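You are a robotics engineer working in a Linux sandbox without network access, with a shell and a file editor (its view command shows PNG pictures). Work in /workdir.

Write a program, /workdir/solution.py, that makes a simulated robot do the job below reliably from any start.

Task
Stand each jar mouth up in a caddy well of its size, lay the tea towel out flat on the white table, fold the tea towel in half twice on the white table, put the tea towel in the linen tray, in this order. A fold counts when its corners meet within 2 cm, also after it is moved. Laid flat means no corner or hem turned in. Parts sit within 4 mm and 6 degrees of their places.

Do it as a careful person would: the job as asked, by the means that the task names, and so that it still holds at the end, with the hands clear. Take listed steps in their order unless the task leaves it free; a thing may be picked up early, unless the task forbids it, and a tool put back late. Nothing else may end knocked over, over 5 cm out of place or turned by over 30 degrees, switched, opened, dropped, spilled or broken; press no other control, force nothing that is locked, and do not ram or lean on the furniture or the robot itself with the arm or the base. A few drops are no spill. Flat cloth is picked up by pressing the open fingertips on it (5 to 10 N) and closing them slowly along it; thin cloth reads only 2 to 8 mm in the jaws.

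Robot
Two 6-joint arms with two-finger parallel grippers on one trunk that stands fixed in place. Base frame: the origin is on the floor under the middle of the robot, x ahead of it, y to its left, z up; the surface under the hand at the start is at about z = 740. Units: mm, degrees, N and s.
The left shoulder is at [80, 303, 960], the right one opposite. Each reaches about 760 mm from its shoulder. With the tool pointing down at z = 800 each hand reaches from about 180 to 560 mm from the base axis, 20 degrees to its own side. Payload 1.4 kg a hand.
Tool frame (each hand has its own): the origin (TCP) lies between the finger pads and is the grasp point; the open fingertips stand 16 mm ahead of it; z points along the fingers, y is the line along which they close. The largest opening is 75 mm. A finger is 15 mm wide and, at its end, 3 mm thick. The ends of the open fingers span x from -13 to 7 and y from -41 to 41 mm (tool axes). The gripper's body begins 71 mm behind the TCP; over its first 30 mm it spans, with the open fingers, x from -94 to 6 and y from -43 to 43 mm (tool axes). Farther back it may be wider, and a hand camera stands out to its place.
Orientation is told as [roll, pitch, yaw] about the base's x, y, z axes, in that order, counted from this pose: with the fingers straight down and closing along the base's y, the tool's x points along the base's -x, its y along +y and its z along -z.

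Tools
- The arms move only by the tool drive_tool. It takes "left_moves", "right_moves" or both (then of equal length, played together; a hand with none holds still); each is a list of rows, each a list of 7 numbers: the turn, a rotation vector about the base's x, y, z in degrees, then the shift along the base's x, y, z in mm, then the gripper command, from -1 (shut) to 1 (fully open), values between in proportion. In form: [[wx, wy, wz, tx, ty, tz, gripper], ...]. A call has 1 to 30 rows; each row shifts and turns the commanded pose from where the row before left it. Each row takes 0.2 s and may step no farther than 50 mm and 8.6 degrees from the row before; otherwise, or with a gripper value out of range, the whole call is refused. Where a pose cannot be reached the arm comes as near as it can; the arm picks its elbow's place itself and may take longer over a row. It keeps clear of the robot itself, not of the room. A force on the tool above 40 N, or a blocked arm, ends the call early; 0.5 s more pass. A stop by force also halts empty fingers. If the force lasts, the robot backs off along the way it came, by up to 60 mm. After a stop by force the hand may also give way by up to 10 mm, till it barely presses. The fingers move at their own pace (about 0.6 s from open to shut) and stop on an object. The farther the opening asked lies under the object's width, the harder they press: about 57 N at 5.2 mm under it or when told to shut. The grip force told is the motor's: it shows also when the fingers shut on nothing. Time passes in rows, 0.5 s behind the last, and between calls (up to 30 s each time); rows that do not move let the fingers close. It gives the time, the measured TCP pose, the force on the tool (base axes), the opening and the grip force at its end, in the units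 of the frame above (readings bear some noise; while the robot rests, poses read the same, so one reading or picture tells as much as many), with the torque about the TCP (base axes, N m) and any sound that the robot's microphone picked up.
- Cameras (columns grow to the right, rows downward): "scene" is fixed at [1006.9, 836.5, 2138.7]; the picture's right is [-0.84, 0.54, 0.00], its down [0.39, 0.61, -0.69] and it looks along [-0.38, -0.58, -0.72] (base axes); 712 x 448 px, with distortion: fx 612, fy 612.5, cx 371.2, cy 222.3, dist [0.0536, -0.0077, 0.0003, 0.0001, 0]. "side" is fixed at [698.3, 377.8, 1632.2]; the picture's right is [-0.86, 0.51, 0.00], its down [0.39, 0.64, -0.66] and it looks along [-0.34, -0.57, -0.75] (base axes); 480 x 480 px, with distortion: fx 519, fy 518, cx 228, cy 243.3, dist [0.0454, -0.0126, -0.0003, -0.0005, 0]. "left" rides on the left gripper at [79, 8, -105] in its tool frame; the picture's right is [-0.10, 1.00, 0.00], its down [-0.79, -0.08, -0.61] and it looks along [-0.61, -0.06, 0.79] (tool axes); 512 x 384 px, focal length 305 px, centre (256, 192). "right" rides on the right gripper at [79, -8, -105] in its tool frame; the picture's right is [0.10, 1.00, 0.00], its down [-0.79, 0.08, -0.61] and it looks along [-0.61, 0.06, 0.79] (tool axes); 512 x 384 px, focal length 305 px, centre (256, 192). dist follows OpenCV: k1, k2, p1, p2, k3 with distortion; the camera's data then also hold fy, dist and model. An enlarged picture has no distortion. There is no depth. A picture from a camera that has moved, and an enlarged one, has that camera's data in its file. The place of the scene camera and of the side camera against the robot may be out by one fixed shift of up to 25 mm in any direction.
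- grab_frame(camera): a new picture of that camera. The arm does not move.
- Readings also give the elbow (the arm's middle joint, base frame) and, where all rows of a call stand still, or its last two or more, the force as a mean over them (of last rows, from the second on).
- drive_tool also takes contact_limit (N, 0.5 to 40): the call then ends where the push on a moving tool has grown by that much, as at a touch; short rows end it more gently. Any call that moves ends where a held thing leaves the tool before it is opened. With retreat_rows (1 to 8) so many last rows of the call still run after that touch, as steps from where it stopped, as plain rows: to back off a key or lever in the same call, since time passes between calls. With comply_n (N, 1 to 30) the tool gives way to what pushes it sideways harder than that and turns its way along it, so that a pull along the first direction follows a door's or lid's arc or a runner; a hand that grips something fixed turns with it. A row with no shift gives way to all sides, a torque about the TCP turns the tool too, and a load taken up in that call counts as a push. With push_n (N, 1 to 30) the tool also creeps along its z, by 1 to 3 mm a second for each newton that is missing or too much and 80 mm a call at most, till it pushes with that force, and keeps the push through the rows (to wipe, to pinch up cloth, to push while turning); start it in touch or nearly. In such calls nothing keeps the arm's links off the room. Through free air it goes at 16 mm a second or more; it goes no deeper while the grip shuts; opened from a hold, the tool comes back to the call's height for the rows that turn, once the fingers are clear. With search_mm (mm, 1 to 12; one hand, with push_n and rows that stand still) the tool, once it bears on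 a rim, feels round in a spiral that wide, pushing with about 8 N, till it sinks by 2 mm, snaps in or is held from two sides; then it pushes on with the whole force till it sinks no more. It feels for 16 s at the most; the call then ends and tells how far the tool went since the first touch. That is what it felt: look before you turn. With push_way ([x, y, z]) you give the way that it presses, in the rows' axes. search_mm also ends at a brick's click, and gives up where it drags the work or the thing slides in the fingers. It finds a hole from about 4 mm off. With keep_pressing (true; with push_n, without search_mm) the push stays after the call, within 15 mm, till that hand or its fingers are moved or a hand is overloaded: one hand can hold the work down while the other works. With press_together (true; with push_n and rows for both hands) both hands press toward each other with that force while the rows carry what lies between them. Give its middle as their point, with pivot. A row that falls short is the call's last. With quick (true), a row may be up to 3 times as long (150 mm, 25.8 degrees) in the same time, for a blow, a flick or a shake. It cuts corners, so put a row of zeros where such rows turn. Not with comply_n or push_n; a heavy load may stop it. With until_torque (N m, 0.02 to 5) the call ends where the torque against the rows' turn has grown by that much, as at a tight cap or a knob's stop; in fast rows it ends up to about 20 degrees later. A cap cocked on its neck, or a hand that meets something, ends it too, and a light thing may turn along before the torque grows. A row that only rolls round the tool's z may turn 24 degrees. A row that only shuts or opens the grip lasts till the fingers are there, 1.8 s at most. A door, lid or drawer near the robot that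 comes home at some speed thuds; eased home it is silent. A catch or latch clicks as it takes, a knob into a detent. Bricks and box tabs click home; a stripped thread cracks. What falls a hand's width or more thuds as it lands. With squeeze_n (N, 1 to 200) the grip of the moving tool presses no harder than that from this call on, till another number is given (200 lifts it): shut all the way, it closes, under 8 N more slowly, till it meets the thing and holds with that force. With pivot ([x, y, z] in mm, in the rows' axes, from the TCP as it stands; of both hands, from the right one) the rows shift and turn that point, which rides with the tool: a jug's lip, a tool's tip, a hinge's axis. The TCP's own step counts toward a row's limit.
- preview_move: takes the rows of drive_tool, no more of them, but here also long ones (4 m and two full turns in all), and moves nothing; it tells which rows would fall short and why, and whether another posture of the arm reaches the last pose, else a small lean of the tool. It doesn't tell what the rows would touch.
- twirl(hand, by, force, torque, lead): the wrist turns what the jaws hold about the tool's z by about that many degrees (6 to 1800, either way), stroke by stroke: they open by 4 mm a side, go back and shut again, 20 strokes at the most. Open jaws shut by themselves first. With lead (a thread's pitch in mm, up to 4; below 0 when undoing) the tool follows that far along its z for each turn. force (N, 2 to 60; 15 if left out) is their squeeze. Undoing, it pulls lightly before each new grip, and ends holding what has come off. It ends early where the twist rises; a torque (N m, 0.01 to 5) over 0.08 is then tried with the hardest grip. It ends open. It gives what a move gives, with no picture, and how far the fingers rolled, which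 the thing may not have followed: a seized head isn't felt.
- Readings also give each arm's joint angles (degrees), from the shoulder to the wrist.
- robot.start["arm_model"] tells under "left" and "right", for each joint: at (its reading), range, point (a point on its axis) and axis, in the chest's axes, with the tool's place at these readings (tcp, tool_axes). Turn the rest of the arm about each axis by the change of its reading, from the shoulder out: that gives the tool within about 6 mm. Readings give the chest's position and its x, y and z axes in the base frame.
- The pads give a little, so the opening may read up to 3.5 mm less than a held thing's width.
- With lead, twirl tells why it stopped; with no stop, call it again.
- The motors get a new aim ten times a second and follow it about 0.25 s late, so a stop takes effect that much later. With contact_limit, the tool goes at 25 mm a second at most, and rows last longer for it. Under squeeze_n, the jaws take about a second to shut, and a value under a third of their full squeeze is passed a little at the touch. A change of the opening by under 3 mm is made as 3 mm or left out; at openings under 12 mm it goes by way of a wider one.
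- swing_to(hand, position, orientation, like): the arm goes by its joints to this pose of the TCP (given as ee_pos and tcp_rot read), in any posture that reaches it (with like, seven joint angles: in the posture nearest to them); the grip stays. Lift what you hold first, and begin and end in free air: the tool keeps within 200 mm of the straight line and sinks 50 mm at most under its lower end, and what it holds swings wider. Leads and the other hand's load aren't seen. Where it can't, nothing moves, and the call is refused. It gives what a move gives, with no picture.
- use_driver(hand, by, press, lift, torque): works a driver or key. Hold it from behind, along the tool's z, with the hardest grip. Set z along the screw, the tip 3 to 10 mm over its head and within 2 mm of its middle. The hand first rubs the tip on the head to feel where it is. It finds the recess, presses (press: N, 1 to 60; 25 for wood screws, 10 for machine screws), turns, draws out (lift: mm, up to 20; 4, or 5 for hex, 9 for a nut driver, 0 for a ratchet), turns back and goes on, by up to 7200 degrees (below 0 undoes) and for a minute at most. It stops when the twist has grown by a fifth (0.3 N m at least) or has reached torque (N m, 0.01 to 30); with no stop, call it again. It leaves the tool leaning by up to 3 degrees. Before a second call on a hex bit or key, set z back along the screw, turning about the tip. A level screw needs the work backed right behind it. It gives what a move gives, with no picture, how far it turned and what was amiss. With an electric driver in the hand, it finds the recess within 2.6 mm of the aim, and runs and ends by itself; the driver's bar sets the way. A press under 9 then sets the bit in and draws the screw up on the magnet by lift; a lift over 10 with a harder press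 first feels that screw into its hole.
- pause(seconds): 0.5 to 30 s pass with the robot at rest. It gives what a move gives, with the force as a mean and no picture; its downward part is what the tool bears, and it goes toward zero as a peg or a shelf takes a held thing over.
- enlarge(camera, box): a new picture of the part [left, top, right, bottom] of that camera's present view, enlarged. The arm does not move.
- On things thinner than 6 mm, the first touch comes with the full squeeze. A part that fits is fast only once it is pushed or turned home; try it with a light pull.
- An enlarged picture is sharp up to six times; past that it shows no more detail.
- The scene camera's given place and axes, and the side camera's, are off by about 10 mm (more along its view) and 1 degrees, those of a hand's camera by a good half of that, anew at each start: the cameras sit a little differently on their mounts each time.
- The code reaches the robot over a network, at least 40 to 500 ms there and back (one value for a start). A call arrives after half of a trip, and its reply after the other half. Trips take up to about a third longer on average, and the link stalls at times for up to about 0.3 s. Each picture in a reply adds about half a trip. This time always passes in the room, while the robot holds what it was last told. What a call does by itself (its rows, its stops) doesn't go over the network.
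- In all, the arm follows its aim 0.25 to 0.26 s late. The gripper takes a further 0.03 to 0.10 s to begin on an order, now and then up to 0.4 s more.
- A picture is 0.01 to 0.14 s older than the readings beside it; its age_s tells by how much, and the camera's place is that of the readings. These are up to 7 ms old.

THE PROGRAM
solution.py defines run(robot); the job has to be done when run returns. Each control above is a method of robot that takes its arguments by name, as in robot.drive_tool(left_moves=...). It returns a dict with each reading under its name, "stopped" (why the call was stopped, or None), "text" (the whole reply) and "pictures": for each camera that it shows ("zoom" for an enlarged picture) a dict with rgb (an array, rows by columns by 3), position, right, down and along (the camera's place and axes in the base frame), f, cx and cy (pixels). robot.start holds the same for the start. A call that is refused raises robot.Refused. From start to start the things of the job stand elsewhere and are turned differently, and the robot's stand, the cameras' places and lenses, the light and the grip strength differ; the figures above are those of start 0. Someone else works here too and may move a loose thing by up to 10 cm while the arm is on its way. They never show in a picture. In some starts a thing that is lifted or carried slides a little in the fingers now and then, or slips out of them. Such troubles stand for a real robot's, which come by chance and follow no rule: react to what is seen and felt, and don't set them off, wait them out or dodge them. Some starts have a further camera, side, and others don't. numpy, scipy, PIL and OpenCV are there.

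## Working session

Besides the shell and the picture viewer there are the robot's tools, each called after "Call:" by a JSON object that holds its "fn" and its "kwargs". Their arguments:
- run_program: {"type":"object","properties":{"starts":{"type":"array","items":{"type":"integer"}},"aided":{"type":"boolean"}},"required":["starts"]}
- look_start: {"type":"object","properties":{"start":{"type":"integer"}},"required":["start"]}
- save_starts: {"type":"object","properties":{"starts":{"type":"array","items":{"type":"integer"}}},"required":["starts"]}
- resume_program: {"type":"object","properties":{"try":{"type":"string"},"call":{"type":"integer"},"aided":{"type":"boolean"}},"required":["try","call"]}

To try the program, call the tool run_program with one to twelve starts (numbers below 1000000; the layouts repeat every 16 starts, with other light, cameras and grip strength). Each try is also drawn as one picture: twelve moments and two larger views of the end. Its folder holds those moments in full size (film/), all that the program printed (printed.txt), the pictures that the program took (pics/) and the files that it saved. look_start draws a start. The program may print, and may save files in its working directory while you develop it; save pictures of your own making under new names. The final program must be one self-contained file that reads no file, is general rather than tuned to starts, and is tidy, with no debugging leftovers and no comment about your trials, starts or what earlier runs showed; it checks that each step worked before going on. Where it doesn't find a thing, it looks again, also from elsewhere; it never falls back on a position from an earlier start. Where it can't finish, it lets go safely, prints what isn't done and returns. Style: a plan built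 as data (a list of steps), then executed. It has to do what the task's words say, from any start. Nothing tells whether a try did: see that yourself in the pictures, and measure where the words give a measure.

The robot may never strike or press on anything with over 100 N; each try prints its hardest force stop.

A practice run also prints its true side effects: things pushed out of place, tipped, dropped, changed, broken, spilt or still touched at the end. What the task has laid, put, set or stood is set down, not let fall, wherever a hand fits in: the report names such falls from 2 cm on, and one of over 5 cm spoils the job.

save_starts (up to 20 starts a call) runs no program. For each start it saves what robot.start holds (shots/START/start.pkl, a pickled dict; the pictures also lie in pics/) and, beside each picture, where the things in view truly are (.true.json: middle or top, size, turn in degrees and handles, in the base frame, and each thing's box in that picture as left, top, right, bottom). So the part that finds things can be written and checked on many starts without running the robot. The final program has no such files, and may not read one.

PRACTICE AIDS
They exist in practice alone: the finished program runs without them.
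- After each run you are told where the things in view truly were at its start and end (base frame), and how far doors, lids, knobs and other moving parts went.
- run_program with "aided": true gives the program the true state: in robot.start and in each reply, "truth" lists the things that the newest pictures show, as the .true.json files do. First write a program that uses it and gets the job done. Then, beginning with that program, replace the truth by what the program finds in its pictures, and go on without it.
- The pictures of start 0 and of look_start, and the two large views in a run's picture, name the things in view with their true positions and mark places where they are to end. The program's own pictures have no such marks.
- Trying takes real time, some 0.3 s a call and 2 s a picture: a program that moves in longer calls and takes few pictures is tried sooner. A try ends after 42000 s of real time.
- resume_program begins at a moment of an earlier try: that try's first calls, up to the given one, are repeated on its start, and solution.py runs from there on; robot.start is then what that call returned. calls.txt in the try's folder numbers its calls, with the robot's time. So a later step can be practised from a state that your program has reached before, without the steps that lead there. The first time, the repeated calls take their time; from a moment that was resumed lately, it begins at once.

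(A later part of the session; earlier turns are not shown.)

View /workdir/view/a.png

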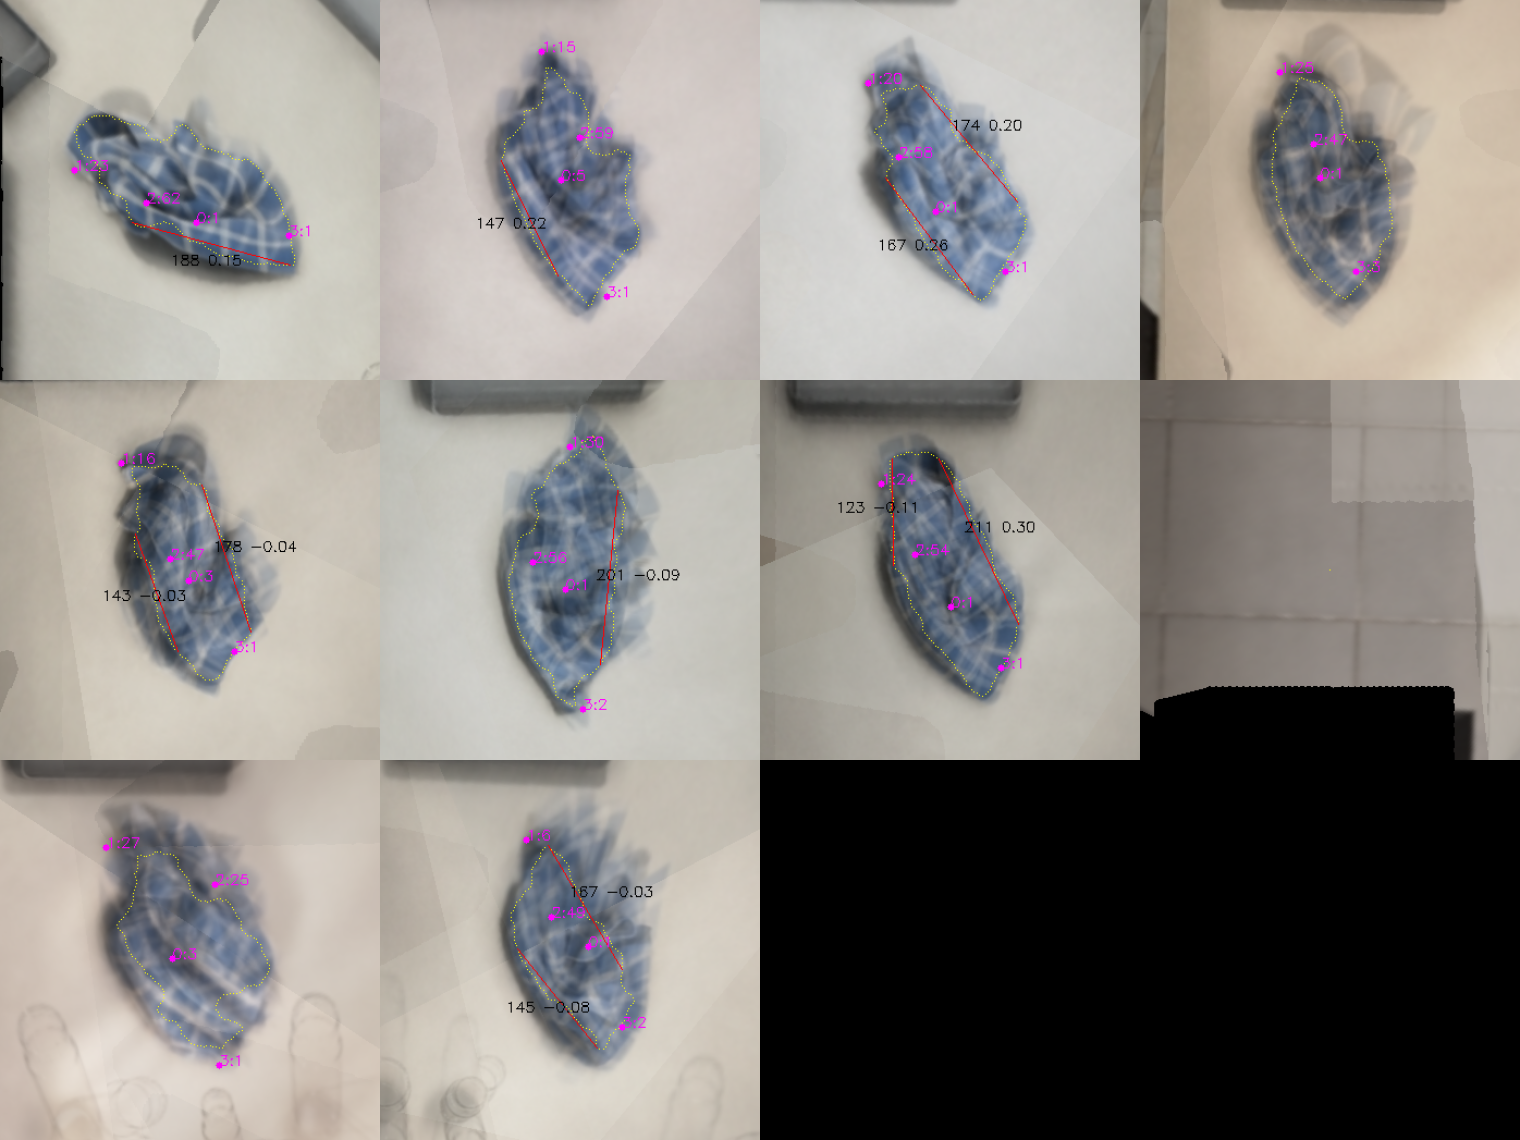

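```bash
cd /workdir && cat dev/ed.py && python3 - <<'E'
import sys; sys.path.insert(0,'dev'); from ed import *
sub('src/20_rig.py',
('''    def send(self, aims, **options):
        """Commands, for each arm, a series of joint aims (as read), one row each."""
        series = {arm: np.vstack([arm.aim, np.clip(a, JOINT_LOW, JOINT_HIGH)])
                  for arm, a in aims.items()}
        while True:
            lengths = np.max([row_lengths(arm, s) for arm, s in series.items()], axis=0)
''','''    def send(self, aims, openings=None):
        """Commands, for each arm, a series of joint aims (as read), one row each, and perhaps of openings."""
        series = {}
        for arm, joints in aims.items():
            jaws = np.full(len(joints), arm.opening) if openings is None else openings
            series[arm] = np.column_stack([[arm.aim, *np.clip(joints, JOINT_LOW, JOINT_HIGH)], [jaws[0], *jaws]])
        while True:
            lengths = np.max([row_lengths(arm, s[:, :6]) for arm, s in series.items()], axis=0)
'''),
('''            moves = {arm.name + "_moves": self.rows(arm, part) for arm, part in parts.items()}
            reply = self.call("drive_tool", **moves, **options)
            for arm, part in parts.items():
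                arm.aim = part[-1]
''','''            reply = self.call("drive_tool", **{arm.name + "_moves": self.rows(arm, part) for arm, part in parts.items()})
            for arm, part in parts.items():
                arm.aim, arm.opening = part[-1, :6], part[-1, 6]
'''),
('abs(arm.read - s[-1]).max()','abs(arm.read - s[-1, :6]).max()'),
('''    def rows(arm, aims):
        position, tool = arm.forward(aims)
        turns = to_rotvec(tool[1:] @ np.swapaxes(tool[:-1], 1, 2)) / DEG
        grip = np.clip(2 * arm.opening / FULL_OPENING - 1, -1, 1)
        return np.column_stack([turns, np.diff(position, axis=0), np.full(len(turns), grip)]).tolist()
''','''    def rows(arm, series):
        position, tool = arm.forward(series[:, :6])
        turns = to_rotvec(tool[1:] @ np.swapaxes(tool[:-1], 1, 2)) / DEG
        grips = np.clip(2 * series[1:, 6] / FULL_OPENING - 1, -1, 1)
        return np.column_stack([turns, np.diff(position, axis=0), grips]).tolist()
'''),
('def set_jaws(self, openings, **options):','def set_jaws(self, openings):'),
('for arm in openings}, **options)','for arm in openings})'))
sub('src/72_towel_haul.py',
('PINCH_OPENING, PINCH_FORCE = 40.0, 4.0','PINCH_OPENING, PINCH_FORCE = 50.0, 2.0'))
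between('src/72_towel_haul.py','@dataclass','def canted_attitude','''@dataclass
class Pull:
    """What one hand does with the towel.

    The inner fingertip comes down on the first point of the track, and the outer one closes on it.
    They let go at its last point and then move on by `sweep`. `outward` is the heading from the
    inner finger to the outer one that is wanted at each point of the track.
    """
    arm: Arm
    track: np.ndarray
    outward: np.ndarray
    sweep: np.ndarray
    strictness: float

    @property
    def spot(self):
        return self.track[0] + PINCH_OPENING / 2 * heading(self.outward[0])


''')
sub('src/72_towel_haul.py',
('''    """One or two hands pinch the towel, take it along their tracks and let go of it."""

    def __init__(self, station, pulls):
        self.station, self.rig, self.room = station, station.rig, station.room
''','''    """One or two hands pinch the towel, take it along their tracks and let go of it."""

    def __init__(self, station, pulls, stretching=False):
        self.station, self.rig, self.room, self.stretching = station, station.rig, station.room, stretching
'''),
('np.pad(pull.closing,','np.pad(pull.outward,'),
('''            aims[arm], arm.opening = arm.aim + np.outer([0.25, 0.5, 0.75, 1, 1], step), 0.0
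        rig.send(aims, squeeze_n=100)
''','''            aims[arm] = arm.aim + np.outer([0.3, 0.55, 0.75, 0.9, 1, 1], step)
        rig.send(aims, PINCH_OPENING * np.array([1, 0.75, 0.5, 0.25, 0, 0]))
'''),
('''    def carry(self):
        self.rig.follow({arm: path[SUBSTEPS + 2:-2 * SUBSTEPS] for arm, path in self.paths.items()}, speed=0.6, rest=2)
        self.check_hold()
        self.rig.settle(self.postures(-2 * SUBSTEPS - 1), within=3, tries=2)
''','''    def advance(self, first, last, speed=0.6):
        self.rig.follow({arm: path[first:last + 1] for arm, path in self.paths.items()}, speed, rest=2)
        self.check_hold()

    def span(self, index):
        return norm(np.subtract(*(arm.tip_at(path[index]) for arm, path in self.paths.items())))

    def stretch(self, first, last):
        """Parts the hands along their paths till the cloth holds them back, and keeps them that far apart."""
        one, two = self.paths
        steps = int(np.clip(np.ceil((self.span(last) - self.span(first)) / 35), 1, last - first))
        for index in np.linspace(first, last, steps + 1)[1:].round().astype(int):
            self.advance(index, index, speed=0.3)
            if self.span(index) - norm(one.tip - two.tip) > 22:
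                break
        inward = unit(two.tip - one.tip) * max(self.span(last) - norm(one.tip - two.tip), 0) / 2
        for arm, shift in ((one, inward), (two, -inward)):
            position, tool = arm.forward(self.paths[arm][last:])
            self.paths[arm][last:] = arm.inverse(position + shift, tool)

    def carry(self):
        first, top, last = SUBSTEPS + 2, (TOP + 1) * SUBSTEPS, -2 * SUBSTEPS - 1
        if self.stretching:
            self.advance(first, top)
            first = top + SUBSTEPS
            self.stretch(top, first)
        self.advance(first, last)
        self.rig.settle(self.postures(last), within=3, tries=2)
'''),
('''    """The best of the first few options that the arms can carry out; each is a cost and its pulls."""
    found = []
    for cost, pulls in options:
        haul = Haul(station, pulls)
''','''    """The best of the first few options that the arms can carry out; each is a cost and what makes a haul."""
    found = []
    for cost, *making in sorted(options, key=lambda option: option[0]):
        haul = Haul(station, *making)
'''))
sub('src/10_arm.py',('''    def tip(self):
        position, axes = self.pose
        return position + axes @ FINGERTIP
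''','''    def tip(self):
        return self.tip_at(self.joints)

    def tip_at(self, q):
        position, tool = self.forward(q)
        return position + tool @ FINGERTIP
'''))
s=open('src/74_towel_steps.py').read()
s=s[:s.index('def laying_track')].replace('SPOT_INSET, DRAG, SWEEP = PINCH_OPENING / 2 + 8, 45.0, 35.0','GRIP_ALONG, GRIP_INWARD, DRAG = 36.0, 12.0, 45.0')+'''def laying_track(start, end, way, hang):
    """Lifts cloth that hangs this far clear of the table, halts there, then trails it down along `way`."""
    top = end - (hang + DRAG) * way + (hang + 10) * UP
    rise = np.array([[0.03, 0.12], [0.3, 0.42], [0.65, 0.75], [1, 1], [1, 1]])
    descent = np.array([[hang, hang - 22], [0.68 * hang, 0.65 * hang], [0.35 * hang, 0.34 * hang], [25, 30], [0, 13]])
    return np.vstack([start, start + (top - start) * rise[:, [0, 0, 1]], end + descent @ [-way, UP]])


def spreads(station, grips, outwards, span, size, strictness):
    """Ways to pinch the towel at two points, lift it, pull it taut and lay it down with the held line leading.

    The cloth lies to the left of the line from the first point to the second, and keeps that side.
    It is expected to have this size, along the line and across it. The hands part by `span` at most.
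    """
    along, half, options = unit(grips[1] - grips[0]), np.array(size[::-1]) / 2, []
    hang, start_span = size[1] - GRIP_INWARD, norm(grips[1] - grips[0])
    outline = rectangle_outline(half + [DRAG / 2, 0], 0, 40, None, 0).points - [DRAG / 2, 0, 0]
    for arms in itertools.permutations(station.arms):
        reaches = {arm: np.array([[x, side * (half[1] - 25)] for x in (half[0], -half[0], 20 - half[0] - DRAG)])
                   for arm, side in zip(arms, (-1, 1))}
        pick = sum(3 * np.exp(-reach_margin(station.room, arm, grip) / 15) for arm, grip in zip(arms, grips))
        for cost, middle, axes in best_places(station.room, outline, reaches, 5):
            way, turn = axes[:, 0], wrap(bearing(axes[:, 1]) - bearing(along))
            track = laying_track(grips.mean(axis=0), middle + (hang - half[0]) * way, way, hang)
            share = np.interp(np.arange(len(track)), [1, TOP], [0, 1])
            line = bearing(along) + turn * share
            apart = heading(line) * np.where(np.arange(len(track)) > TOP, span, start_span)[:, None] / 2
            crossed, pulls = (heading(line) @ unit(arms[0].base - arms[1].base)).max(), []
            for arm, outward, side in zip(arms, outwards, (-1, 1)):
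                askew = wrap(bearing(outward) - bearing(side * along))
                pulls.append(Pull(arm, track + side * apart, bearing(outward) + (turn - askew) * share,
                                  12 * way + 6 * side * axes[:, 1] + 10 * UP, strictness))
            options.append((pick + cost + abs(turn) + np.exp(5 * crossed), pulls, True))
    return options


def hem_grips(start, end):
    along = unit(end - start)
    return np.array([start + GRIP_ALONG * along, end - GRIP_ALONG * along]) + GRIP_INWARD * left_of(along)


def hem_spreads(station, towel, start, end):
    along, inner = unit(end - start), towel.points[towel.depth(towel.points) > GRIP_INWARD - 3]
    grips = np.array([inner[norm(inner - grip).argmin()] for grip in hem_grips(start, end)])
    size = (TOWEL_LENGTH, TOWEL_WIDTH) if norm(end - start) > TOWEL_WIDTH + 15 else (TOWEL_WIDTH, TOWEL_LENGTH)
    return spreads(station, grips, (-along, along), size[0] - 2 * GRIP_ALONG + 30, size, 3.0)


def tip_spreads(station, towel, tips):
    outwards = np.array([unit(tip - towel.points[norm(towel.points - tip) < 70].mean(axis=0)) for tip in tips])
    grips = tips - GRIP_ALONG * outwards
    return [option for order in ([0, 1], [1, 0]) for option in spreads(
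        station, grips[order], outwards[order], TOWEL_LENGTH + 40, (TOWEL_LENGTH + 50, TOWEL_WIDTH), 0.5)]


def folding_track(start, end, height):
    arch = np.array([[0, 0], [0.07, 0.1], [0.28, 0.31], [0.5, 0.41], [0.73, 0.3], [0.92, 0.13], [1, 0]])
    rise = np.maximum(arch[:, 1] * norm(end - start), height * arch[:, 0])
    return start + np.outer(arch[:, 0], end - start) + np.outer(rise, UP)


def folds(station, corners, sides, height):
    """Ways to fold one of some sides over onto the opposite one."""
    options = []
    for side, arms in itertools.product(sides, itertools.permutations(station.arms)):
        first, second, third, fourth = np.roll(corners, -side, axis=0)
        pulls, cost = [], 0
        for arm, start, end, outward in zip(arms, hem_grips(first, second), hem_grips(third, fourth)[::-1],
                                            unit([first - second, second - first])):
            track = folding_track(start, end, height)
            sweep = 12 * unit(end - start) + 6 * outward + 10 * UP
            pulls.append(Pull(arm, track, np.full(len(track), bearing(outward)), sweep, 3.0))
            cost += 3 * np.exp(-reach_margin(station.room, arm, track[[0, -1]]) / 15).sum()
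        options.append((cost, pulls))
    return options


def side_lengths(corners):
    return norm(np.roll(corners, -1, axis=0) - corners)


def lies_flat(towel):
    """Whether the outline is the whole oblong, with no corner or hem turned in."""
    corners = towel.corners()
    shortfalls = np.repeat([TOWEL_WIDTH, TOWEL_LENGTH], 2) - np.sort(side_lengths(corners))
    oblong = np.linspace(corners, np.roll(corners, -1, axis=0), 30).reshape(-1, 1, 3)
    return (abs(shortfalls - 6) < 13).all() and norm(oblong - towel.outline).min(axis=1).max() < 11


def next_spread(station, towel, held):
    """The haul that best opens the towel, by other points than those just held."""
    def is_new(*points):
        return any(norm(held - point).min(initial=1e3) > 75 for point in points)

    for start, end, alignment in towel.hems():
        if alignment > 0.28 and 220 < norm(end - start) < 1.05 * TOWEL_LENGTH and is_new(start, end):
            if haul := best_haul(station, hem_spreads(station, towel, start, end), 2):
                return haul
    for tips in sorted(itertools.combinations(towel.tips(), 2), key=lambda pair: -norm(pair[0] - pair[1]))[:5]:
        if is_new(*tips) and (haul := best_haul(station, tip_spreads(station, towel, np.array(tips)), 2)):
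            return haul
    raise Trouble("the tea towel is out of reach")


'''
open('src/74_towel_steps.py','w').write(s)
E
grep -n "set_jaws\|\.send(" src/*.py | grep -v "def "
```

```text
def sub(p,*pairs):
    p='/workdir/src/'+p if not p.startswith('/') else p; s=open(p).read()
    for a,b in pairs:
        assert s.count(a)==1,(p,a,s.count(a)); s=s.replace(a,b)
    open(p,'w').write(s)
def between(p,start,end,new):
    """replace from `start` up to (not including) `end` (None: to the end)"""
    p='/workdir/src/'+p if not p.startswith('/') else p; s=open(p).read()
    assert s.count(start)==1,(p,start,s.count(start)); i=s.index(start); j=s.index(end,i+1) if end else len(s)
    open(p,'w').write(s[:i]+new+s[j:])
src/20_rig.py:85:        self.send(aims)
src/20_rig.py:118:            self.send(aims)
src/20_rig.py:123:        self.send({arm: [arm.aim] * 2 for arm in openings}, **options)
src/50_station.py:82:                self.rig.set_jaws({arm: min(max(arm.width + 18, 45), FULL_OPENING)})
src/62_jar_move.py:84:        self.rig.set_jaws({arm: 2 * self.kind.radius - 14})
src/62_jar_move.py:186:        self.rig.set_jaws({arm: jar_opening(self.kind, 9)})
src/72_towel_haul.py:126:        rig.send(aims, squeeze_n=100)
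src/72_towel_haul.py:135:        self.rig.set_jaws(dict.fromkeys(self.paths, PINCH_OPENING))Traceback (most recent call last):
  File "<stdin>", line 2, in <module>
  File "/workdir/dev/ed.py", line 2, in sub
    p='/workdir/src/'+p if not p.startswith('/') else p; s=open(p).read()
                                                           ~~~~^^^
FileNotFoundError: [Errno 2] No such file or directory: '/workdir/src/src/20_rig.py'
```

```bash
cd /workdir && sed -i "s#p='/workdir/src/'+p if not#p='/workdir/src/'+p.removeprefix('src/') if not#" dev/ed.py; d=$(ls -td /tmp/bash_jobs.$UID/* | head -3); for x in $d; do ls -la $x; done; grep -l "def tip_spreads" -r /tmp/bash_jobs.$UID 2>/dev/null | head
```

```text
total 16
drwx------ 2 agent agent 4096 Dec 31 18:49 .
drwx------ 3 agent agent 4096 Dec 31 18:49 ..
-rw-r--r-- 1 agent agent    5 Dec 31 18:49 pid
-rw-r--r-- 1 agent agent    0 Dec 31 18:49 stderr
-rw-r--r-- 1 agent agent    0 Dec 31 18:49 stdout
-rw-r--r-- 1 agent agent  312 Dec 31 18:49 waiter
```

```bash
cd /workdir && cat > /tmp/e.py <<'E'
import sys; sys.path.insert(0,'dev'); from ed import *
sub('20_rig.py',
('''    def send(self, aims, **options):
        """Commands, for each arm, a series of joint aims (as read), one row each."""
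        series = {arm: np.vstack([arm.aim, np.clip(a, JOINT_LOW, JOINT_HIGH)])
                  for arm, a in aims.items()}
        while True:
            lengths = np.max([row_lengths(arm, s) for arm, s in series.items()], axis=0)
''','''    def send(self, aims, openings=None):
        """Commands, for each arm, a series of joint aims (as read), one row each, and perhaps of openings."""
        series = {}
        for arm, joints in aims.items():
            jaws = np.full(len(joints), arm.opening) if openings is None else openings
            series[arm] = np.column_stack([[arm.aim, *np.clip(joints, JOINT_LOW, JOINT_HIGH)], [jaws[0], *jaws]])
        while True:
            lengths = np.max([row_lengths(arm, s[:, :6]) for arm, s in series.items()], axis=0)
'''),
('''            moves = {arm.name + "_moves": self.rows(arm, part) for arm, part in parts.items()}
            reply = self.call("drive_tool", **moves, **options)
            for arm, part in parts.items():
                arm.aim = part[-1]
''','''            reply = self.call("drive_tool", **{arm.name + "_moves": self.rows(arm, part) for arm, part in parts.items()})
            for arm, part in parts.items():
                arm.aim, arm.opening = part[-1, :6], part[-1, 6]
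'''),
('abs(arm.read - s[-1]).max()','abs(arm.read - s[-1, :6]).max()'),
('''    def rows(arm, aims):
        position, tool = arm.forward(aims)
        turns = to_rotvec(tool[1:] @ np.swapaxes(tool[:-1], 1, 2)) / DEG
        grip = np.clip(2 * arm.opening / FULL_OPENING - 1, -1, 1)
        return np.column_stack([turns, np.diff(position, axis=0), np.full(len(turns), grip)]).tolist()
''','''    def rows(arm, series):
        position, tool = arm.forward(series[:, :6])
        turns = to_rotvec(tool[1:] @ np.swapaxes(tool[:-1], 1, 2)) / DEG
        grips = np.clip(2 * series[1:, 6] / FULL_OPENING - 1, -1, 1)
        return np.column_stack([turns, np.diff(position, axis=0), grips]).tolist()
'''),
('def set_jaws(self, openings, **options):','def set_jaws(self, openings):'),
('for arm in openings}, **options)','for arm in openings})'))
sub('72_towel_haul.py',
('PINCH_OPENING, PINCH_FORCE = 40.0, 4.0','PINCH_OPENING, PINCH_FORCE = 50.0, 2.0'))
between('72_towel_haul.py','@dataclass','def canted_attitude','''@dataclass
class Pull:
    """What one hand does with the towel.

    The inner fingertip comes down on the first point of the track, and the outer one closes on it.
    They let go at its last point and then move on by `sweep`. `outward` is the heading from the
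    inner finger to the outer one that is wanted at each point of the track.
    """
    arm: Arm
    track: np.ndarray
    outward: np.ndarray
    sweep: np.ndarray
    strictness: float

    @property
    def spot(self):
        return self.track[0] + PINCH_OPENING / 2 * heading(self.outward[0])


''')
sub('72_towel_haul.py',
('''    def __init__(self, station, pulls):
        self.station, self.rig, self.room = station, station.rig, station.room
''','''    def __init__(self, station, pulls, stretching=False):
        self.station, self.rig, self.room, self.stretching = station, station.rig, station.room, stretching
'''),
('np.pad(pull.closing,','np.pad(pull.outward,'),
('''            aims[arm], arm.opening = arm.aim + np.outer([0.25, 0.5, 0.75, 1, 1], step), 0.0
        rig.send(aims, squeeze_n=100)
''','''            aims[arm] = arm.aim + np.outer([0.3, 0.55, 0.75, 0.9, 1, 1], step)
        rig.send(aims, PINCH_OPENING * np.array([1, 0.75, 0.5, 0.25, 0, 0]))
'''))
between('72_towel_haul.py','    def carry(self):','    def release','''    def advance(self, first, last, speed=0.6):
        self.rig.follow({arm: path[first:last + 1] for arm, path in self.paths.items()}, speed, rest=2)
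        self.check_hold()

    def span(self, index):
        return norm(np.subtract(*(arm.tip_at(path[index]) for arm, path in self.paths.items())))

    def stretch(self, first, last):
        """Parts the hands along their paths till the cloth holds them back, and keeps them that far apart."""
        one, two = self.paths
        steps = int(np.clip(np.ceil((self.span(last) - self.span(first)) / 35), 1, last - first))
        for index in np.linspace(first, last, steps + 1)[1:].round().astype(int):
            self.advance(index, index, speed=0.3)
            if self.span(index) - norm(one.tip - two.tip) > 22:
                break
        inward = unit(two.tip - one.tip) * max(self.span(last) - norm(one.tip - two.tip), 0) / 2
        for arm, shift in ((one, inward), (two, -inward)):
            position, tool = arm.forward(self.paths[arm][last:])
            self.paths[arm][last:] = arm.inverse(position + shift, tool)

    def carry(self):
        first, top, last = SUBSTEPS + 2, (TOP + 1) * SUBSTEPS, -2 * SUBSTEPS - 1
        if self.stretching:
            self.advance(first, top)
            first = top + SUBSTEPS
            self.stretch(top, first)
        self.advance(first, last)
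        self.rig.settle(self.postures(last), within=3, tries=2)

''')
sub('72_towel_haul.py',('''each is a cost and its pulls."""
    found = []
    for cost, pulls in options:
        haul = Haul(station, pulls)
''','''each is a cost and what makes a haul."""
    found = []
    for cost, *making in sorted(options, key=lambda option: option[0]):
        haul = Haul(station, *making)
'''))
sub('10_arm.py',('''    def tip(self):
        position, axes = self.pose
        return position + axes @ FINGERTIP
''','''    def tip(self):
        return self.tip_at(self.joints)

    def tip_at(self, q):
        position, tool = self.forward(q)
        return position + tool @ FINGERTIP
'''))
s=open('src/74_towel_steps.py').read()
s=s[:s.index('def laying_track')].replace('SPOT_INSET, DRAG, SWEEP = PINCH_OPENING / 2 + 8, 45.0, 35.0','GRIP_ALONG, GRIP_INWARD, DRAG = 36.0, 12.0, 45.0')+'''def laying_track(start, end, way, hang):
    """Lifts cloth that hangs this far clear of the table, halts there, then trails it down along `way`."""
    top = end - (hang + DRAG) * way + (hang + 10) * UP
    rise = np.array([[0.03, 0.12], [0.3, 0.42], [0.65, 0.75], [1, 1], [1, 1]])
    descent = np.array([[hang, hang - 22], [0.68 * hang, 0.65 * hang], [0.35 * hang, 0.34 * hang], [25, 30], [0, 13]])
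    return np.vstack([start, start + (top - start) * rise[:, [0, 0, 1]], end + descent @ [-way, UP]])


def spreads(station, grips, outwards, span, size, strictness):
    """Ways to pinch the towel at two points, lift it, pull it taut and lay it down with the held line leading.

    The cloth lies to the left of the line from the first point to the second, and keeps that side.
    It is expected to have this size, along the line and across it. The hands part by `span` at most.
    """
    along, half, options = unit(grips[1] - grips[0]), np.array(size[::-1]) / 2, []
    hang, start_span = size[1] - GRIP_INWARD, norm(grips[1] - grips[0])
    outline = rectangle_outline(half + [DRAG / 2, 0], 0, 40, None, 0).points - [DRAG / 2, 0, 0]
    for arms in itertools.permutations(station.arms):
        reaches = {arm: np.array([[x, side * (half[1] - 25)] for x in (half[0], -half[0], 20 - half[0] - DRAG)])
                   for arm, side in zip(arms, (-1, 1))}
        pick = sum(3 * np.exp(-reach_margin(station.room, arm, grip) / 15) for arm, grip in zip(arms, grips))
        for cost, middle, axes in best_places(station.room, outline, reaches, 5):
            way, turn = axes[:, 0], wrap(bearing(axes[:, 1]) - bearing(along))
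            track = laying_track(grips.mean(axis=0), middle + (hang - half[0]) * way, way, hang)
            share = np.interp(np.arange(len(track)), [1, TOP], [0, 1])
            line = bearing(along) + turn * share
            apart = heading(line) * np.where(np.arange(len(track)) > TOP, span, start_span)[:, None] / 2
            crossed, pulls = (heading(line) @ unit(arms[0].base - arms[1].base)).max(), []
            for arm, outward, side in zip(arms, outwards, (-1, 1)):
                askew = wrap(bearing(outward) - bearing(side * along))
                pulls.append(Pull(arm, track + side * apart, bearing(outward) + (turn - askew) * share,
                                  12 * way + 6 * side * axes[:, 1] + 10 * UP, strictness))
            options.append((pick + cost + abs(turn) + np.exp(5 * crossed), pulls, True))
    return options


def hem_grips(start, end):
    along = unit(end - start)
    return np.array([start + GRIP_ALONG * along, end - GRIP_ALONG * along]) + GRIP_INWARD * left_of(along)


def hem_spreads(station, towel, start, end):
    along, inner = unit(end - start), towel.points[towel.depth(towel.points) > GRIP_INWARD - 3]
    grips = np.array([inner[norm(inner - grip).argmin()] for grip in hem_grips(start, end)])
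    size = (TOWEL_LENGTH, TOWEL_WIDTH) if norm(end - start) > TOWEL_WIDTH + 15 else (TOWEL_WIDTH, TOWEL_LENGTH)
    return spreads(station, grips, (-along, along), size[0] - 2 * GRIP_ALONG + 30, size, 3.0)


def tip_spreads(station, towel, tips):
    outwards = np.array([unit(tip - towel.points[norm(towel.points - tip) < 70].mean(axis=0)) for tip in tips])
    grips = tips - GRIP_ALONG * outwards
    return [option for order in ([0, 1], [1, 0]) for option in spreads(
        station, grips[order], outwards[order], TOWEL_LENGTH + 40, (TOWEL_LENGTH + 50, TOWEL_WIDTH), 0.5)]


def folding_track(start, end, height):
    arch = np.array([[0, 0], [0.07, 0.1], [0.28, 0.31], [0.5, 0.41], [0.73, 0.3], [0.92, 0.13], [1, 0]])
    rise = np.maximum(arch[:, 1] * norm(end - start), height * arch[:, 0])
    return start + np.outer(arch[:, 0], end - start) + np.outer(rise, UP)


def folds(station, corners, sides, height):
    """Ways to fold one of some sides over onto the opposite one."""
    options = []
    for side, arms in itertools.product(sides, itertools.permutations(station.arms)):
        first, second, third, fourth = np.roll(corners, -side, axis=0)
        pulls, cost = [], 0
        for arm, start, end, outward in zip(arms, hem_grips(first, second), hem_grips(third, fourth)[::-1],
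                                            unit([first - second, second - first])):
            track = folding_track(start, end, height)
            sweep = 12 * unit(end - start) + 6 * outward + 10 * UP
            pulls.append(Pull(arm, track, np.full(len(track), bearing(outward)), sweep, 3.0))
            cost += 3 * np.exp(-reach_margin(station.room, arm, track[[0, -1]]) / 15).sum()
        options.append((cost, pulls))
    return options


def side_lengths(corners):
    return norm(np.roll(corners, -1, axis=0) - corners)


def lies_flat(towel):
    """Whether the outline is the whole oblong, with no corner or hem turned in."""
    corners = towel.corners()
    shortfalls = np.repeat([TOWEL_WIDTH, TOWEL_LENGTH], 2) - np.sort(side_lengths(corners))
    oblong = np.linspace(corners, np.roll(corners, -1, axis=0), 30).reshape(-1, 1, 3)
    return (abs(shortfalls - 6) < 13).all() and norm(oblong - towel.outline).min(axis=1).max() < 11


def next_spread(station, towel, held):
    """The haul that best opens the towel, by other points than those just held."""
    def is_new(*points):
        return any(norm(held - point).min(initial=1e3) > 75 for point in points)

    for start, end, alignment in towel.hems():
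        if alignment > 0.28 and 220 < norm(end - start) < 1.05 * TOWEL_LENGTH and is_new(start, end):
            if haul := best_haul(station, hem_spreads(station, towel, start, end), 2):
                return haul
    for tips in sorted(itertools.combinations(towel.tips(), 2), key=lambda pair: -norm(pair[0] - pair[1]))[:5]:
        if is_new(*tips) and (haul := best_haul(station, tip_spreads(station, towel, np.array(tips)), 2)):
            return haul
    raise Trouble("the tea towel is out of reach")


'''
open('src/74_towel_steps.py','w').write(s)
E
python3 /tmp/e.py
cat >> dev/tw.py <<'E'
def film_hauls(robot,st,name='hauls.png'):
    """hand pictures after pinch, carry, release of each haul; also saves the state"""
    rows=[]
    def shots(h): return [cv2.resize(st.look(st.cameras[a.name]).rgb[0:280,86:426,::-1],(262,216)) if a in h.paths else np.zeros((216,262,3),np.uint8) for a in st.arms]
    def out():
        cv2.imwrite(name,np.vstack([np.hstack(r+[0*r[0]]*(6-len(r))) for r in rows]))
    def pinched(r,h):
        rows.append(shots(h)); out(); return show_haul(h),[(p.arm.width,p.arm.grip_force,(p.arm.tip-p.track[0]).round()) for p in h.pulls]
    def carried(r,h):
        rows[-1]+=shots(h); out(); return [(p.arm.width,(p.arm.tip-p.track[-1]).round()) for p in h.pulls],towel_truth(st,robot).round().astype(int).tolist()
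    def released(r,h):
        rows[-1]+=shots(h); out(); return towel_truth(st,robot).round().astype(int).tolist(),robot.known['tea towel'].get('lies_open')
    trace('pinch',pinched,Haul); trace('carry',carried,Haul); trace('release',released,Haul)
    trace('advance',lambda r,h,a,b,**k:(round(h.span(b)),round(norm(st.arms[0].tip-st.arms[1].tip)),[x.width for x in st.arms]) if len(h.paths)>1 and a==b else ...,Haul)
E
cat > dev/x_r3.py <<'E'
def experiment(robot):
    st=restore(robot,'/workdir/runs/010_start9/t292.pk'); film_hauls(robot,st); trace_see(robot,st)
    tw=see_towel(st); held=np.zeros((0,3))
    for k in range(2):
        h=next_spread(st,tw,held); h.run(); held=np.array([at_height(p.track[-1],TABLE_Z) for p in h.pulls]); tw=see_towel(st); save(st,tw.tag)
        if lies_flat(tw): say('FLAT'); break
    for k in range(2):
        q=tw.corners(); h=best_haul(st,folds(st,q,np.argsort(side_lengths(q))[:2] if k else range(4),15+5*k))
        if not h: return say('no fold')
        h.run(); tw=see_towel(st,tw.points[::60]); save(st,tw.tag)
E
python3 - <<'E'
import sys; sys.path.insert(0,'dev'); from ed import *
between('/workdir/dev/tw.py',"    def pinched(r,h):\n        for a in h.paths: st.look",'def restore','')
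sub('/workdir/dev/tw.py',('def trace_towel','def trace_see'),("        rows.append(shots(h)); out();","        rows.append(shots(h)); out(); draw_towel(st,st.last_towel,st.last_towel.tag+'h.png',towel_truth(st,robot),h);"))
E
python3 build.py x_r3.py
cat > dev/t27.py <<'E'
from lg import *
import sol,time
from sol import *
exec(open('dev/jr.py').read()); exec(open('dev/tw.py').read())
st,known=pickle.load(open('runs/010_start9/t292.pk','rb')); V=logviews('011_start9',st); tw=Towel(st.room,list(V.values()))
def ang(h): 
    for a,p in h.paths.items():
        T=a.forward(p[::SUBSTEPS])[1]; print('   ',a.name,'z',(T[[1,len(T)//2,-3],:,2]).round(1).tolist(),'y',(bearing(T[[1,-3],:,1])/DEG).round())
t=time.time(); h=next_spread(st,tw,np.zeros((0,3))); print(show_haul(h),time.time()-t); ang(h)
a,b=[at_height(p.track[-1],740) for p in h.pulls]; u=unit(b-a); m=(a+b)/2-12*left_of(u); q=np.array([m-190*u,m+190*u,m+190*u+300*left_of(u),m-190*u+300*left_of(u)]); print(q)
for s in range(4):
    h=best_haul(st,folds(st,q,[s],15)); print(s,h and show_haul(h))
    if h:
        ang(h); r=np.roll(q,-s,0); r[0]=(r[0]+r[3])/2; r[1]=(r[1]+r[2])/2
        for s2 in (1,3):
            h=best_haul(st,folds(st,r,[s2],20)); print('  ',s2,h and show_haul(h)); h and ang(h)
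E
python3 dev/t27.py
```

```text
2442 lines
c3.2 gap144 l [412 147]>[283 189] r [ 430 -138]>[ 283 -148] 3.170466899871826
    left z [[0.2, 0.0, -1.0], [0.6, -0.0, -0.8], [-0.3, -0.0, -0.9]] y [94. 90.]
    right z [[0.2, 0.0, -1.0], [0.6, 0.0, -0.8], [-0.3, 0.0, -0.9]] y [94. 90.]
[[ 271.27  210.    740.  ]
 [ 271.27 -170.    740.  ]
 [ 571.27 -170.    740.  ]
 [ 571.27  210.    740.  ]]
0 c1.3 gap168 l [283 174]>[559 174] r [ 283 -133]>[ 559 -133]
    left z [[-0.3, 0.0, -0.9], [0.2, 0.0, -1.0], [0.2, 0.0, -1.0]] y [90. 90.]
    right z [[-0.3, -0.0, -0.9], [0.2, -0.0, -1.0], [0.3, -0.0, -0.9]] y [90. 90.]
   1 c41.2 gap25 l [ 457 -157]>[457 198] r [ 535 -157]>[535 198]
    left z [[-0.0, -0.5, -0.9], [0.5, -0.2, -0.9], [0.5, -0.2, -0.9]] y [-0. -0.]
    right z [[0.0, 0.6, -0.8], [-0.0, 1.0, -0.2], [0.2, 0.9, -0.5]] y [180. 135.]
   3 c26.2 gap22 l [535 198]>[ 535 -157] r [457 198]>[ 457 -157]
    left z [[0.0, -0.2, -1.0], [0.1, -0.5, -0.8], [0.3, -0.6, -0.7]] y [180. 165.]
    right z [[0.0, 0.6, -0.8], [0.8, 0.3, -0.5], [0.7, 0.3, -0.7]] y [180. 180.]
1 c5.9 gap31 l [ 307 -157]>[307 198] r [ 535 -157]>[535 198]
    left z [[0.0, -0.2, -1.0], [0.0, -0.2, -1.0], [0.0, -0.2, -1.0]] y [-0. -0.]
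    right z [[0.0, 0.6, -0.8], [0.0, 0.9, -0.5], [0.2, 0.7, -0.7]] y [ 180. -165.]
   1 c4.0 gap39 r [559  56]>[283  56] l [559 174]>[283 174]
    right z [[0.5, 0.0, -0.9], [0.2, -0.0, -1.0], [-0.3, -0.0, -0.9]] y [90. 90.]
    left z [[0.2, -0.0, -1.0], [-0.0, -0.5, -0.9], [-0.3, -0.5, -0.8]] y [90. 90.]
   3 c3.7 gap38 l [283 174]>[559 174] r [283  56]>[559  56]
    left z [[-0.3, 0.0, -0.9], [0.2, 0.0, -1.0], [0.2, 0.0, -1.0]] y [90. 90.]
    right z [[-0.3, 0.1, -0.9], [0.5, 0.2, -0.8], [0.5, 0.2, -0.8]] y [75. 90.]
2 c1.3 gap163 r [ 559 -133]>[ 283 -133] l [559 174]>[283 174]
    right z [[0.2, 0.0, -1.0], [0.0, 0.0, -1.0], [-0.3, 0.0, -0.9]] y [90. 90.]
    left z [[0.2, -0.0, -1.0], [0.0, -0.0, -1.0], [-0.3, 0.0, -0.9]] y [90. 90.]
   1 c15.8 gap25 l [385 198]>[ 385 -157] r [307 198]>[ 307 -157]
    left z [[0.0, -0.0, -1.0], [-0.2, -0.5, -0.8], [-0.2, -0.6, -0.7]] y [-0. -0.]
    right z [[0.0, 0.5, -0.9], [0.7, -0.2, -0.7], [0.5, 0.2, -0.9]] y [180. 180.]
   3 c16.4 gap25 l [ 307 -157]>[307 198] r [ 385 -157]>[385 198]
    left z [[0.0, -0.2, -1.0], [0.2, -0.3, -0.9], [0.3, -0.0, -1.0]] y [-0. -0.]
    right z [[-0.1, 0.5, -0.9], [-0.4, 0.9, -0.4], [-0.3, 0.8, -0.6]] y [-165. -180.]
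3 c3.5 gap34 l [535 198]>[ 535 -157] r [307 198]>[ 307 -157]
    left z [[0.0, -0.3, -0.9], [0.2, -0.5, -0.8], [0.2, -0.6, -0.7]] y [-0. -0.]
    right z [[0.0, 0.5, -0.9], [0.0, 0.5, -0.9], [0.0, 0.3, -0.9]] y [180. 180.]
   1 c3.8 gap34 l [283 -15]>[559 -15] r [ 283 -133]>[ 559 -133]
    left z [[-0.3, -0.0, -0.9], [0.3, -0.0, -0.9], [0.5, -0.0, -0.9]] y [90. 90.]
    right z [[-0.3, 0.1, -0.9], [0.0, 0.3, -1.0], [0.2, 0.3, -1.0]] y [75. 90.]
   3 c3.6 gap38 r [ 559 -133]>[ 283 -133] l [559 -15]>[283 -15]
    right z [[0.2, 0.0, -1.0], [0.0, 0.0, -1.0], [-0.3, 0.0, -0.9]] y [90. 90.]
    left z [[0.5, -0.0, -0.9], [0.0, -0.5, -0.9], [-0.3, -0.5, -0.8]] y [90. 90.]
```

```bash
cd /workdir && sed -i 's/np.argsort(side_lengths(q))\[:2\] if k else range(4)/np.argsort(side_lengths(q))[:2]/' dev/x_r3.py && python3 build.py x_r3.py
```

```text
2442 lines
```

Call:
{"fn": "resume_program", "kwargs": {"try": "010_start9", "call": 292, "aided": true}}

```text
start 9: the program ran to its end; ended at 799 s after 114 calls; force stops 0; side effects: none; picture: runs/014_start9/film.png
truly, at the start (base frame, mm): jar caddy middle [341.0, 380.0, 757.0], turned -100.0 degrees; small washed jar middle [348.0, 146.0, 773.0], turned -1.0 degrees; small washed jar middle [639.0, 257.0, 773.0], turned -112.0 degrees; large washed jar middle [497.0, 218.0, 787.0], turned 13.0 degrees; large washed jar middle [301.0, 229.0, 787.0], turned -15.0 degrees; tea towel middle [419.0, -26.0, 761.0], its own corners [[428.0, -3.0, 743.0], [353.0, -140.0, 756.0], [407.0, -29.0, 787.0], [479.0, 79.0, 741.0]], 23% lying open; white table top [442.0, -35.0, 740.0], turned 90.0 degrees; tray top [342.0, -355.0, 744.0], turned -90.0 degrees; linen tray middle [342.0, -355.0, 752.0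], turned -90.0 degrees
truly, at the end (base frame, mm): jar caddy middle [340.0, 381.0, 757.0], turned -101.0 degrees; small washed jar middle [233.0, 400.0, 783.0], turned 33.0 degrees; small washed jar middle [292.0, 389.0, 783.0], turned -24.0 degrees; large washed jar middle [362.0, 377.0, 797.0], turned 22.0 degrees; large washed jar middle [439.0, 362.0, 797.0], turned 50.0 degrees; tea towel middle [545.0, -91.0, 752.0], its own corners [[576.0, -172.0, 741.0], [528.0, -203.0, 746.0], [556.0, -100.0, 759.0], [475.0, -35.0, 748.0]], 21% lying open; white table top [442.0, -35.0, 740.0], turned 90.0 degrees; tray top [342.0, -355.0, 744.0], turned -90.0 degrees
```

```bash
cd /workdir; cat runs/014_start9/out.txt; ls runs/014_start9
```

```text
[6 573s r15 c4] see_towel ('t006', 'area 0.75 seen 1.00', 'sides', array([379., 225., 342., 251.]), 'true', array([312., 195., 375., 152.]), array([6., 4., 1., 1.]), 'err', array([51., 64.,  9., 23.]), 0.77)
[17 603s r97 c9] pinch ('c3.2 gap149 l [412 149]>[283 189] r [ 432 -140]>[ 283 -148]', [(5.5, 5.3, array([-2.,  5.,  0.])), (2.9, 7.0, array([  3., -11.,   1.]))])
[19 611s r145 c9] advance (314, 311, [2.2, 2.9])
[20 612s r152 c9] advance (338, 326, [2.2, 2.9])
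[25 619s r192 c9] carry ([(2.1, array([-0., -7.,  0.])), (2.9, array([ 1.,  7., -0.]))], [[577, -183, 748], [574, 198, 751], [275, 180, 758], [281, -137, 743]])
[29 623s r203 c9] release ([[577, -183, 748], [574, 198, 751], [268, 195, 743], [283, -152, 741]], 0.96)
[35 635s r228 c12] see_towel ('t035', 'area 0.98 seen 1.00', 'sides', array([300., 376., 302., 369.]), 'true', array([381., 306., 348., 296.]), array([ 8., 11.,  3.,  1.]), 'err', array([12.,  3.,  9., 19.]), 0.96)
[35 635s r228 c12] SAVED t035 after call 35
[46 665s r295 c17] pinch ('c1.8 gap149 r [ 554 -138]>[ 568 -151] l [560 157]>[626 181]', [(2.3, 52.1, array([ 6., -5.,  1.])), (2.5, 52.9, array([-0.,  0., -0.]))])
[48 673s r355 c17] advance (317, 309, [2.3, 2.3])
[49 675s r368 c17] advance (338, 313, [2.3, 2.3])
[54 682s r418 c17] carry ([(2.3, array([ 2., 15., -1.])), (2.3, array([ -2., -14.,   1.]))], [[593, -136, 759], [620, 167, 775], [356, 263, 741], [301, -109, 741]])
[58 686s r435 c17] release ([[594, -170, 741], [651, 199, 749], [356, 262, 741], [301, -109, 741]], 0.98)
[64 697s r461 c20] see_towel ('t064', 'area 0.99 seen 1.00', 'sides', array([299., 370., 301., 382.]), 'true', array([373., 302., 375., 299.]), array([1., 9., 1., 1.]), 'err', array([17.,  3.,  3., 20.]), 0.98)
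[64 697s r461 c20] SAVED t064 after call 64
[64 697s r461 c20] FLAT
[73 724s r534 c24] pinch ('c10.2 gap24 l [611 192]>[ 544 -148] r [387 240]>[ 320 -110]', [(2.3, 52.7, array([ 15., -13.,   2.])), (2.2, 53.1, array([ 5., 20.,  6.]))])
[79 736s r671 c24] carry ([(2.5, array([ 0., -1.,  1.])), (2.3, array([ 0., -2., -1.]))], [[577, -170, 741], [543, -149, 767], [325, -103, 752], [292, -84, 741]])
[83 741s r727 c24] release ([[574, -173, 741], [537, -161, 787], [294, -95, 754], [288, -82, 741]], 0.43)
[89 750s r758 c26] see_towel ('t089', 'area 0.38 seen 1.00', 'sides', array([279., 128., 295., 171.]), 'true', array([ 61., 253.,  20., 301.]), array([ 1., 47., 14.,  1.]), 'err', array([22., 25., 49., 61.]), 0.43)
[89 750s r758 c26] SAVED t089 after call 89
[99 776s r883 c32] pinch ('c17.8 gap17 l [304  -9]>[565 -63] r [ 296 -107]>[ 555 -118]', [(2.2, 53.3, array([-2., 11.,  2.])), (3.1, 52.7, array([-0., -6.,  5.]))])
[104 785s r1017 c33] carry ([(2.2, array([ 1., -1.,  4.])), (3.1, array([-1., -0., -0.]))], [[574, -176, 741], [525, -208, 744], [555, -92, 775], [472, -43, 747]])
[108 790s r1067 c33] release ([[572, -179, 741], [524, -210, 746], [553, -107, 759], [473, -41, 748]], 0.21)
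[114 799s r1097 c35] see_towel ('t114', 'area 0.17 seen 1.00', 'sides', array([160., 121., 138., 160.]), 'true', array([ 57., 108., 104., 170.]), array([ 1.,  6., 19.,  8.]), 'err', array([52., 27., 80., 35.]), 0.21)
[114 799s r1097 c35] SAVED t114 after call 114
[114 799s r1097 c35] END maxrss 305
calls.txt
film
film.png
hauls.png
log.pk
out.txt
pics
printed.txt
solution.py
t006.png
t006h.png
t035.pk
t035.png
t035h.png
t064.pk
t064.png
t064h.png
t089.pk
t089.png
t089h.png
t114.pk
t114.png
```

```bash
cd /workdir && python3 dev/seq.py 014 3 9
```

```text
(no output)
```

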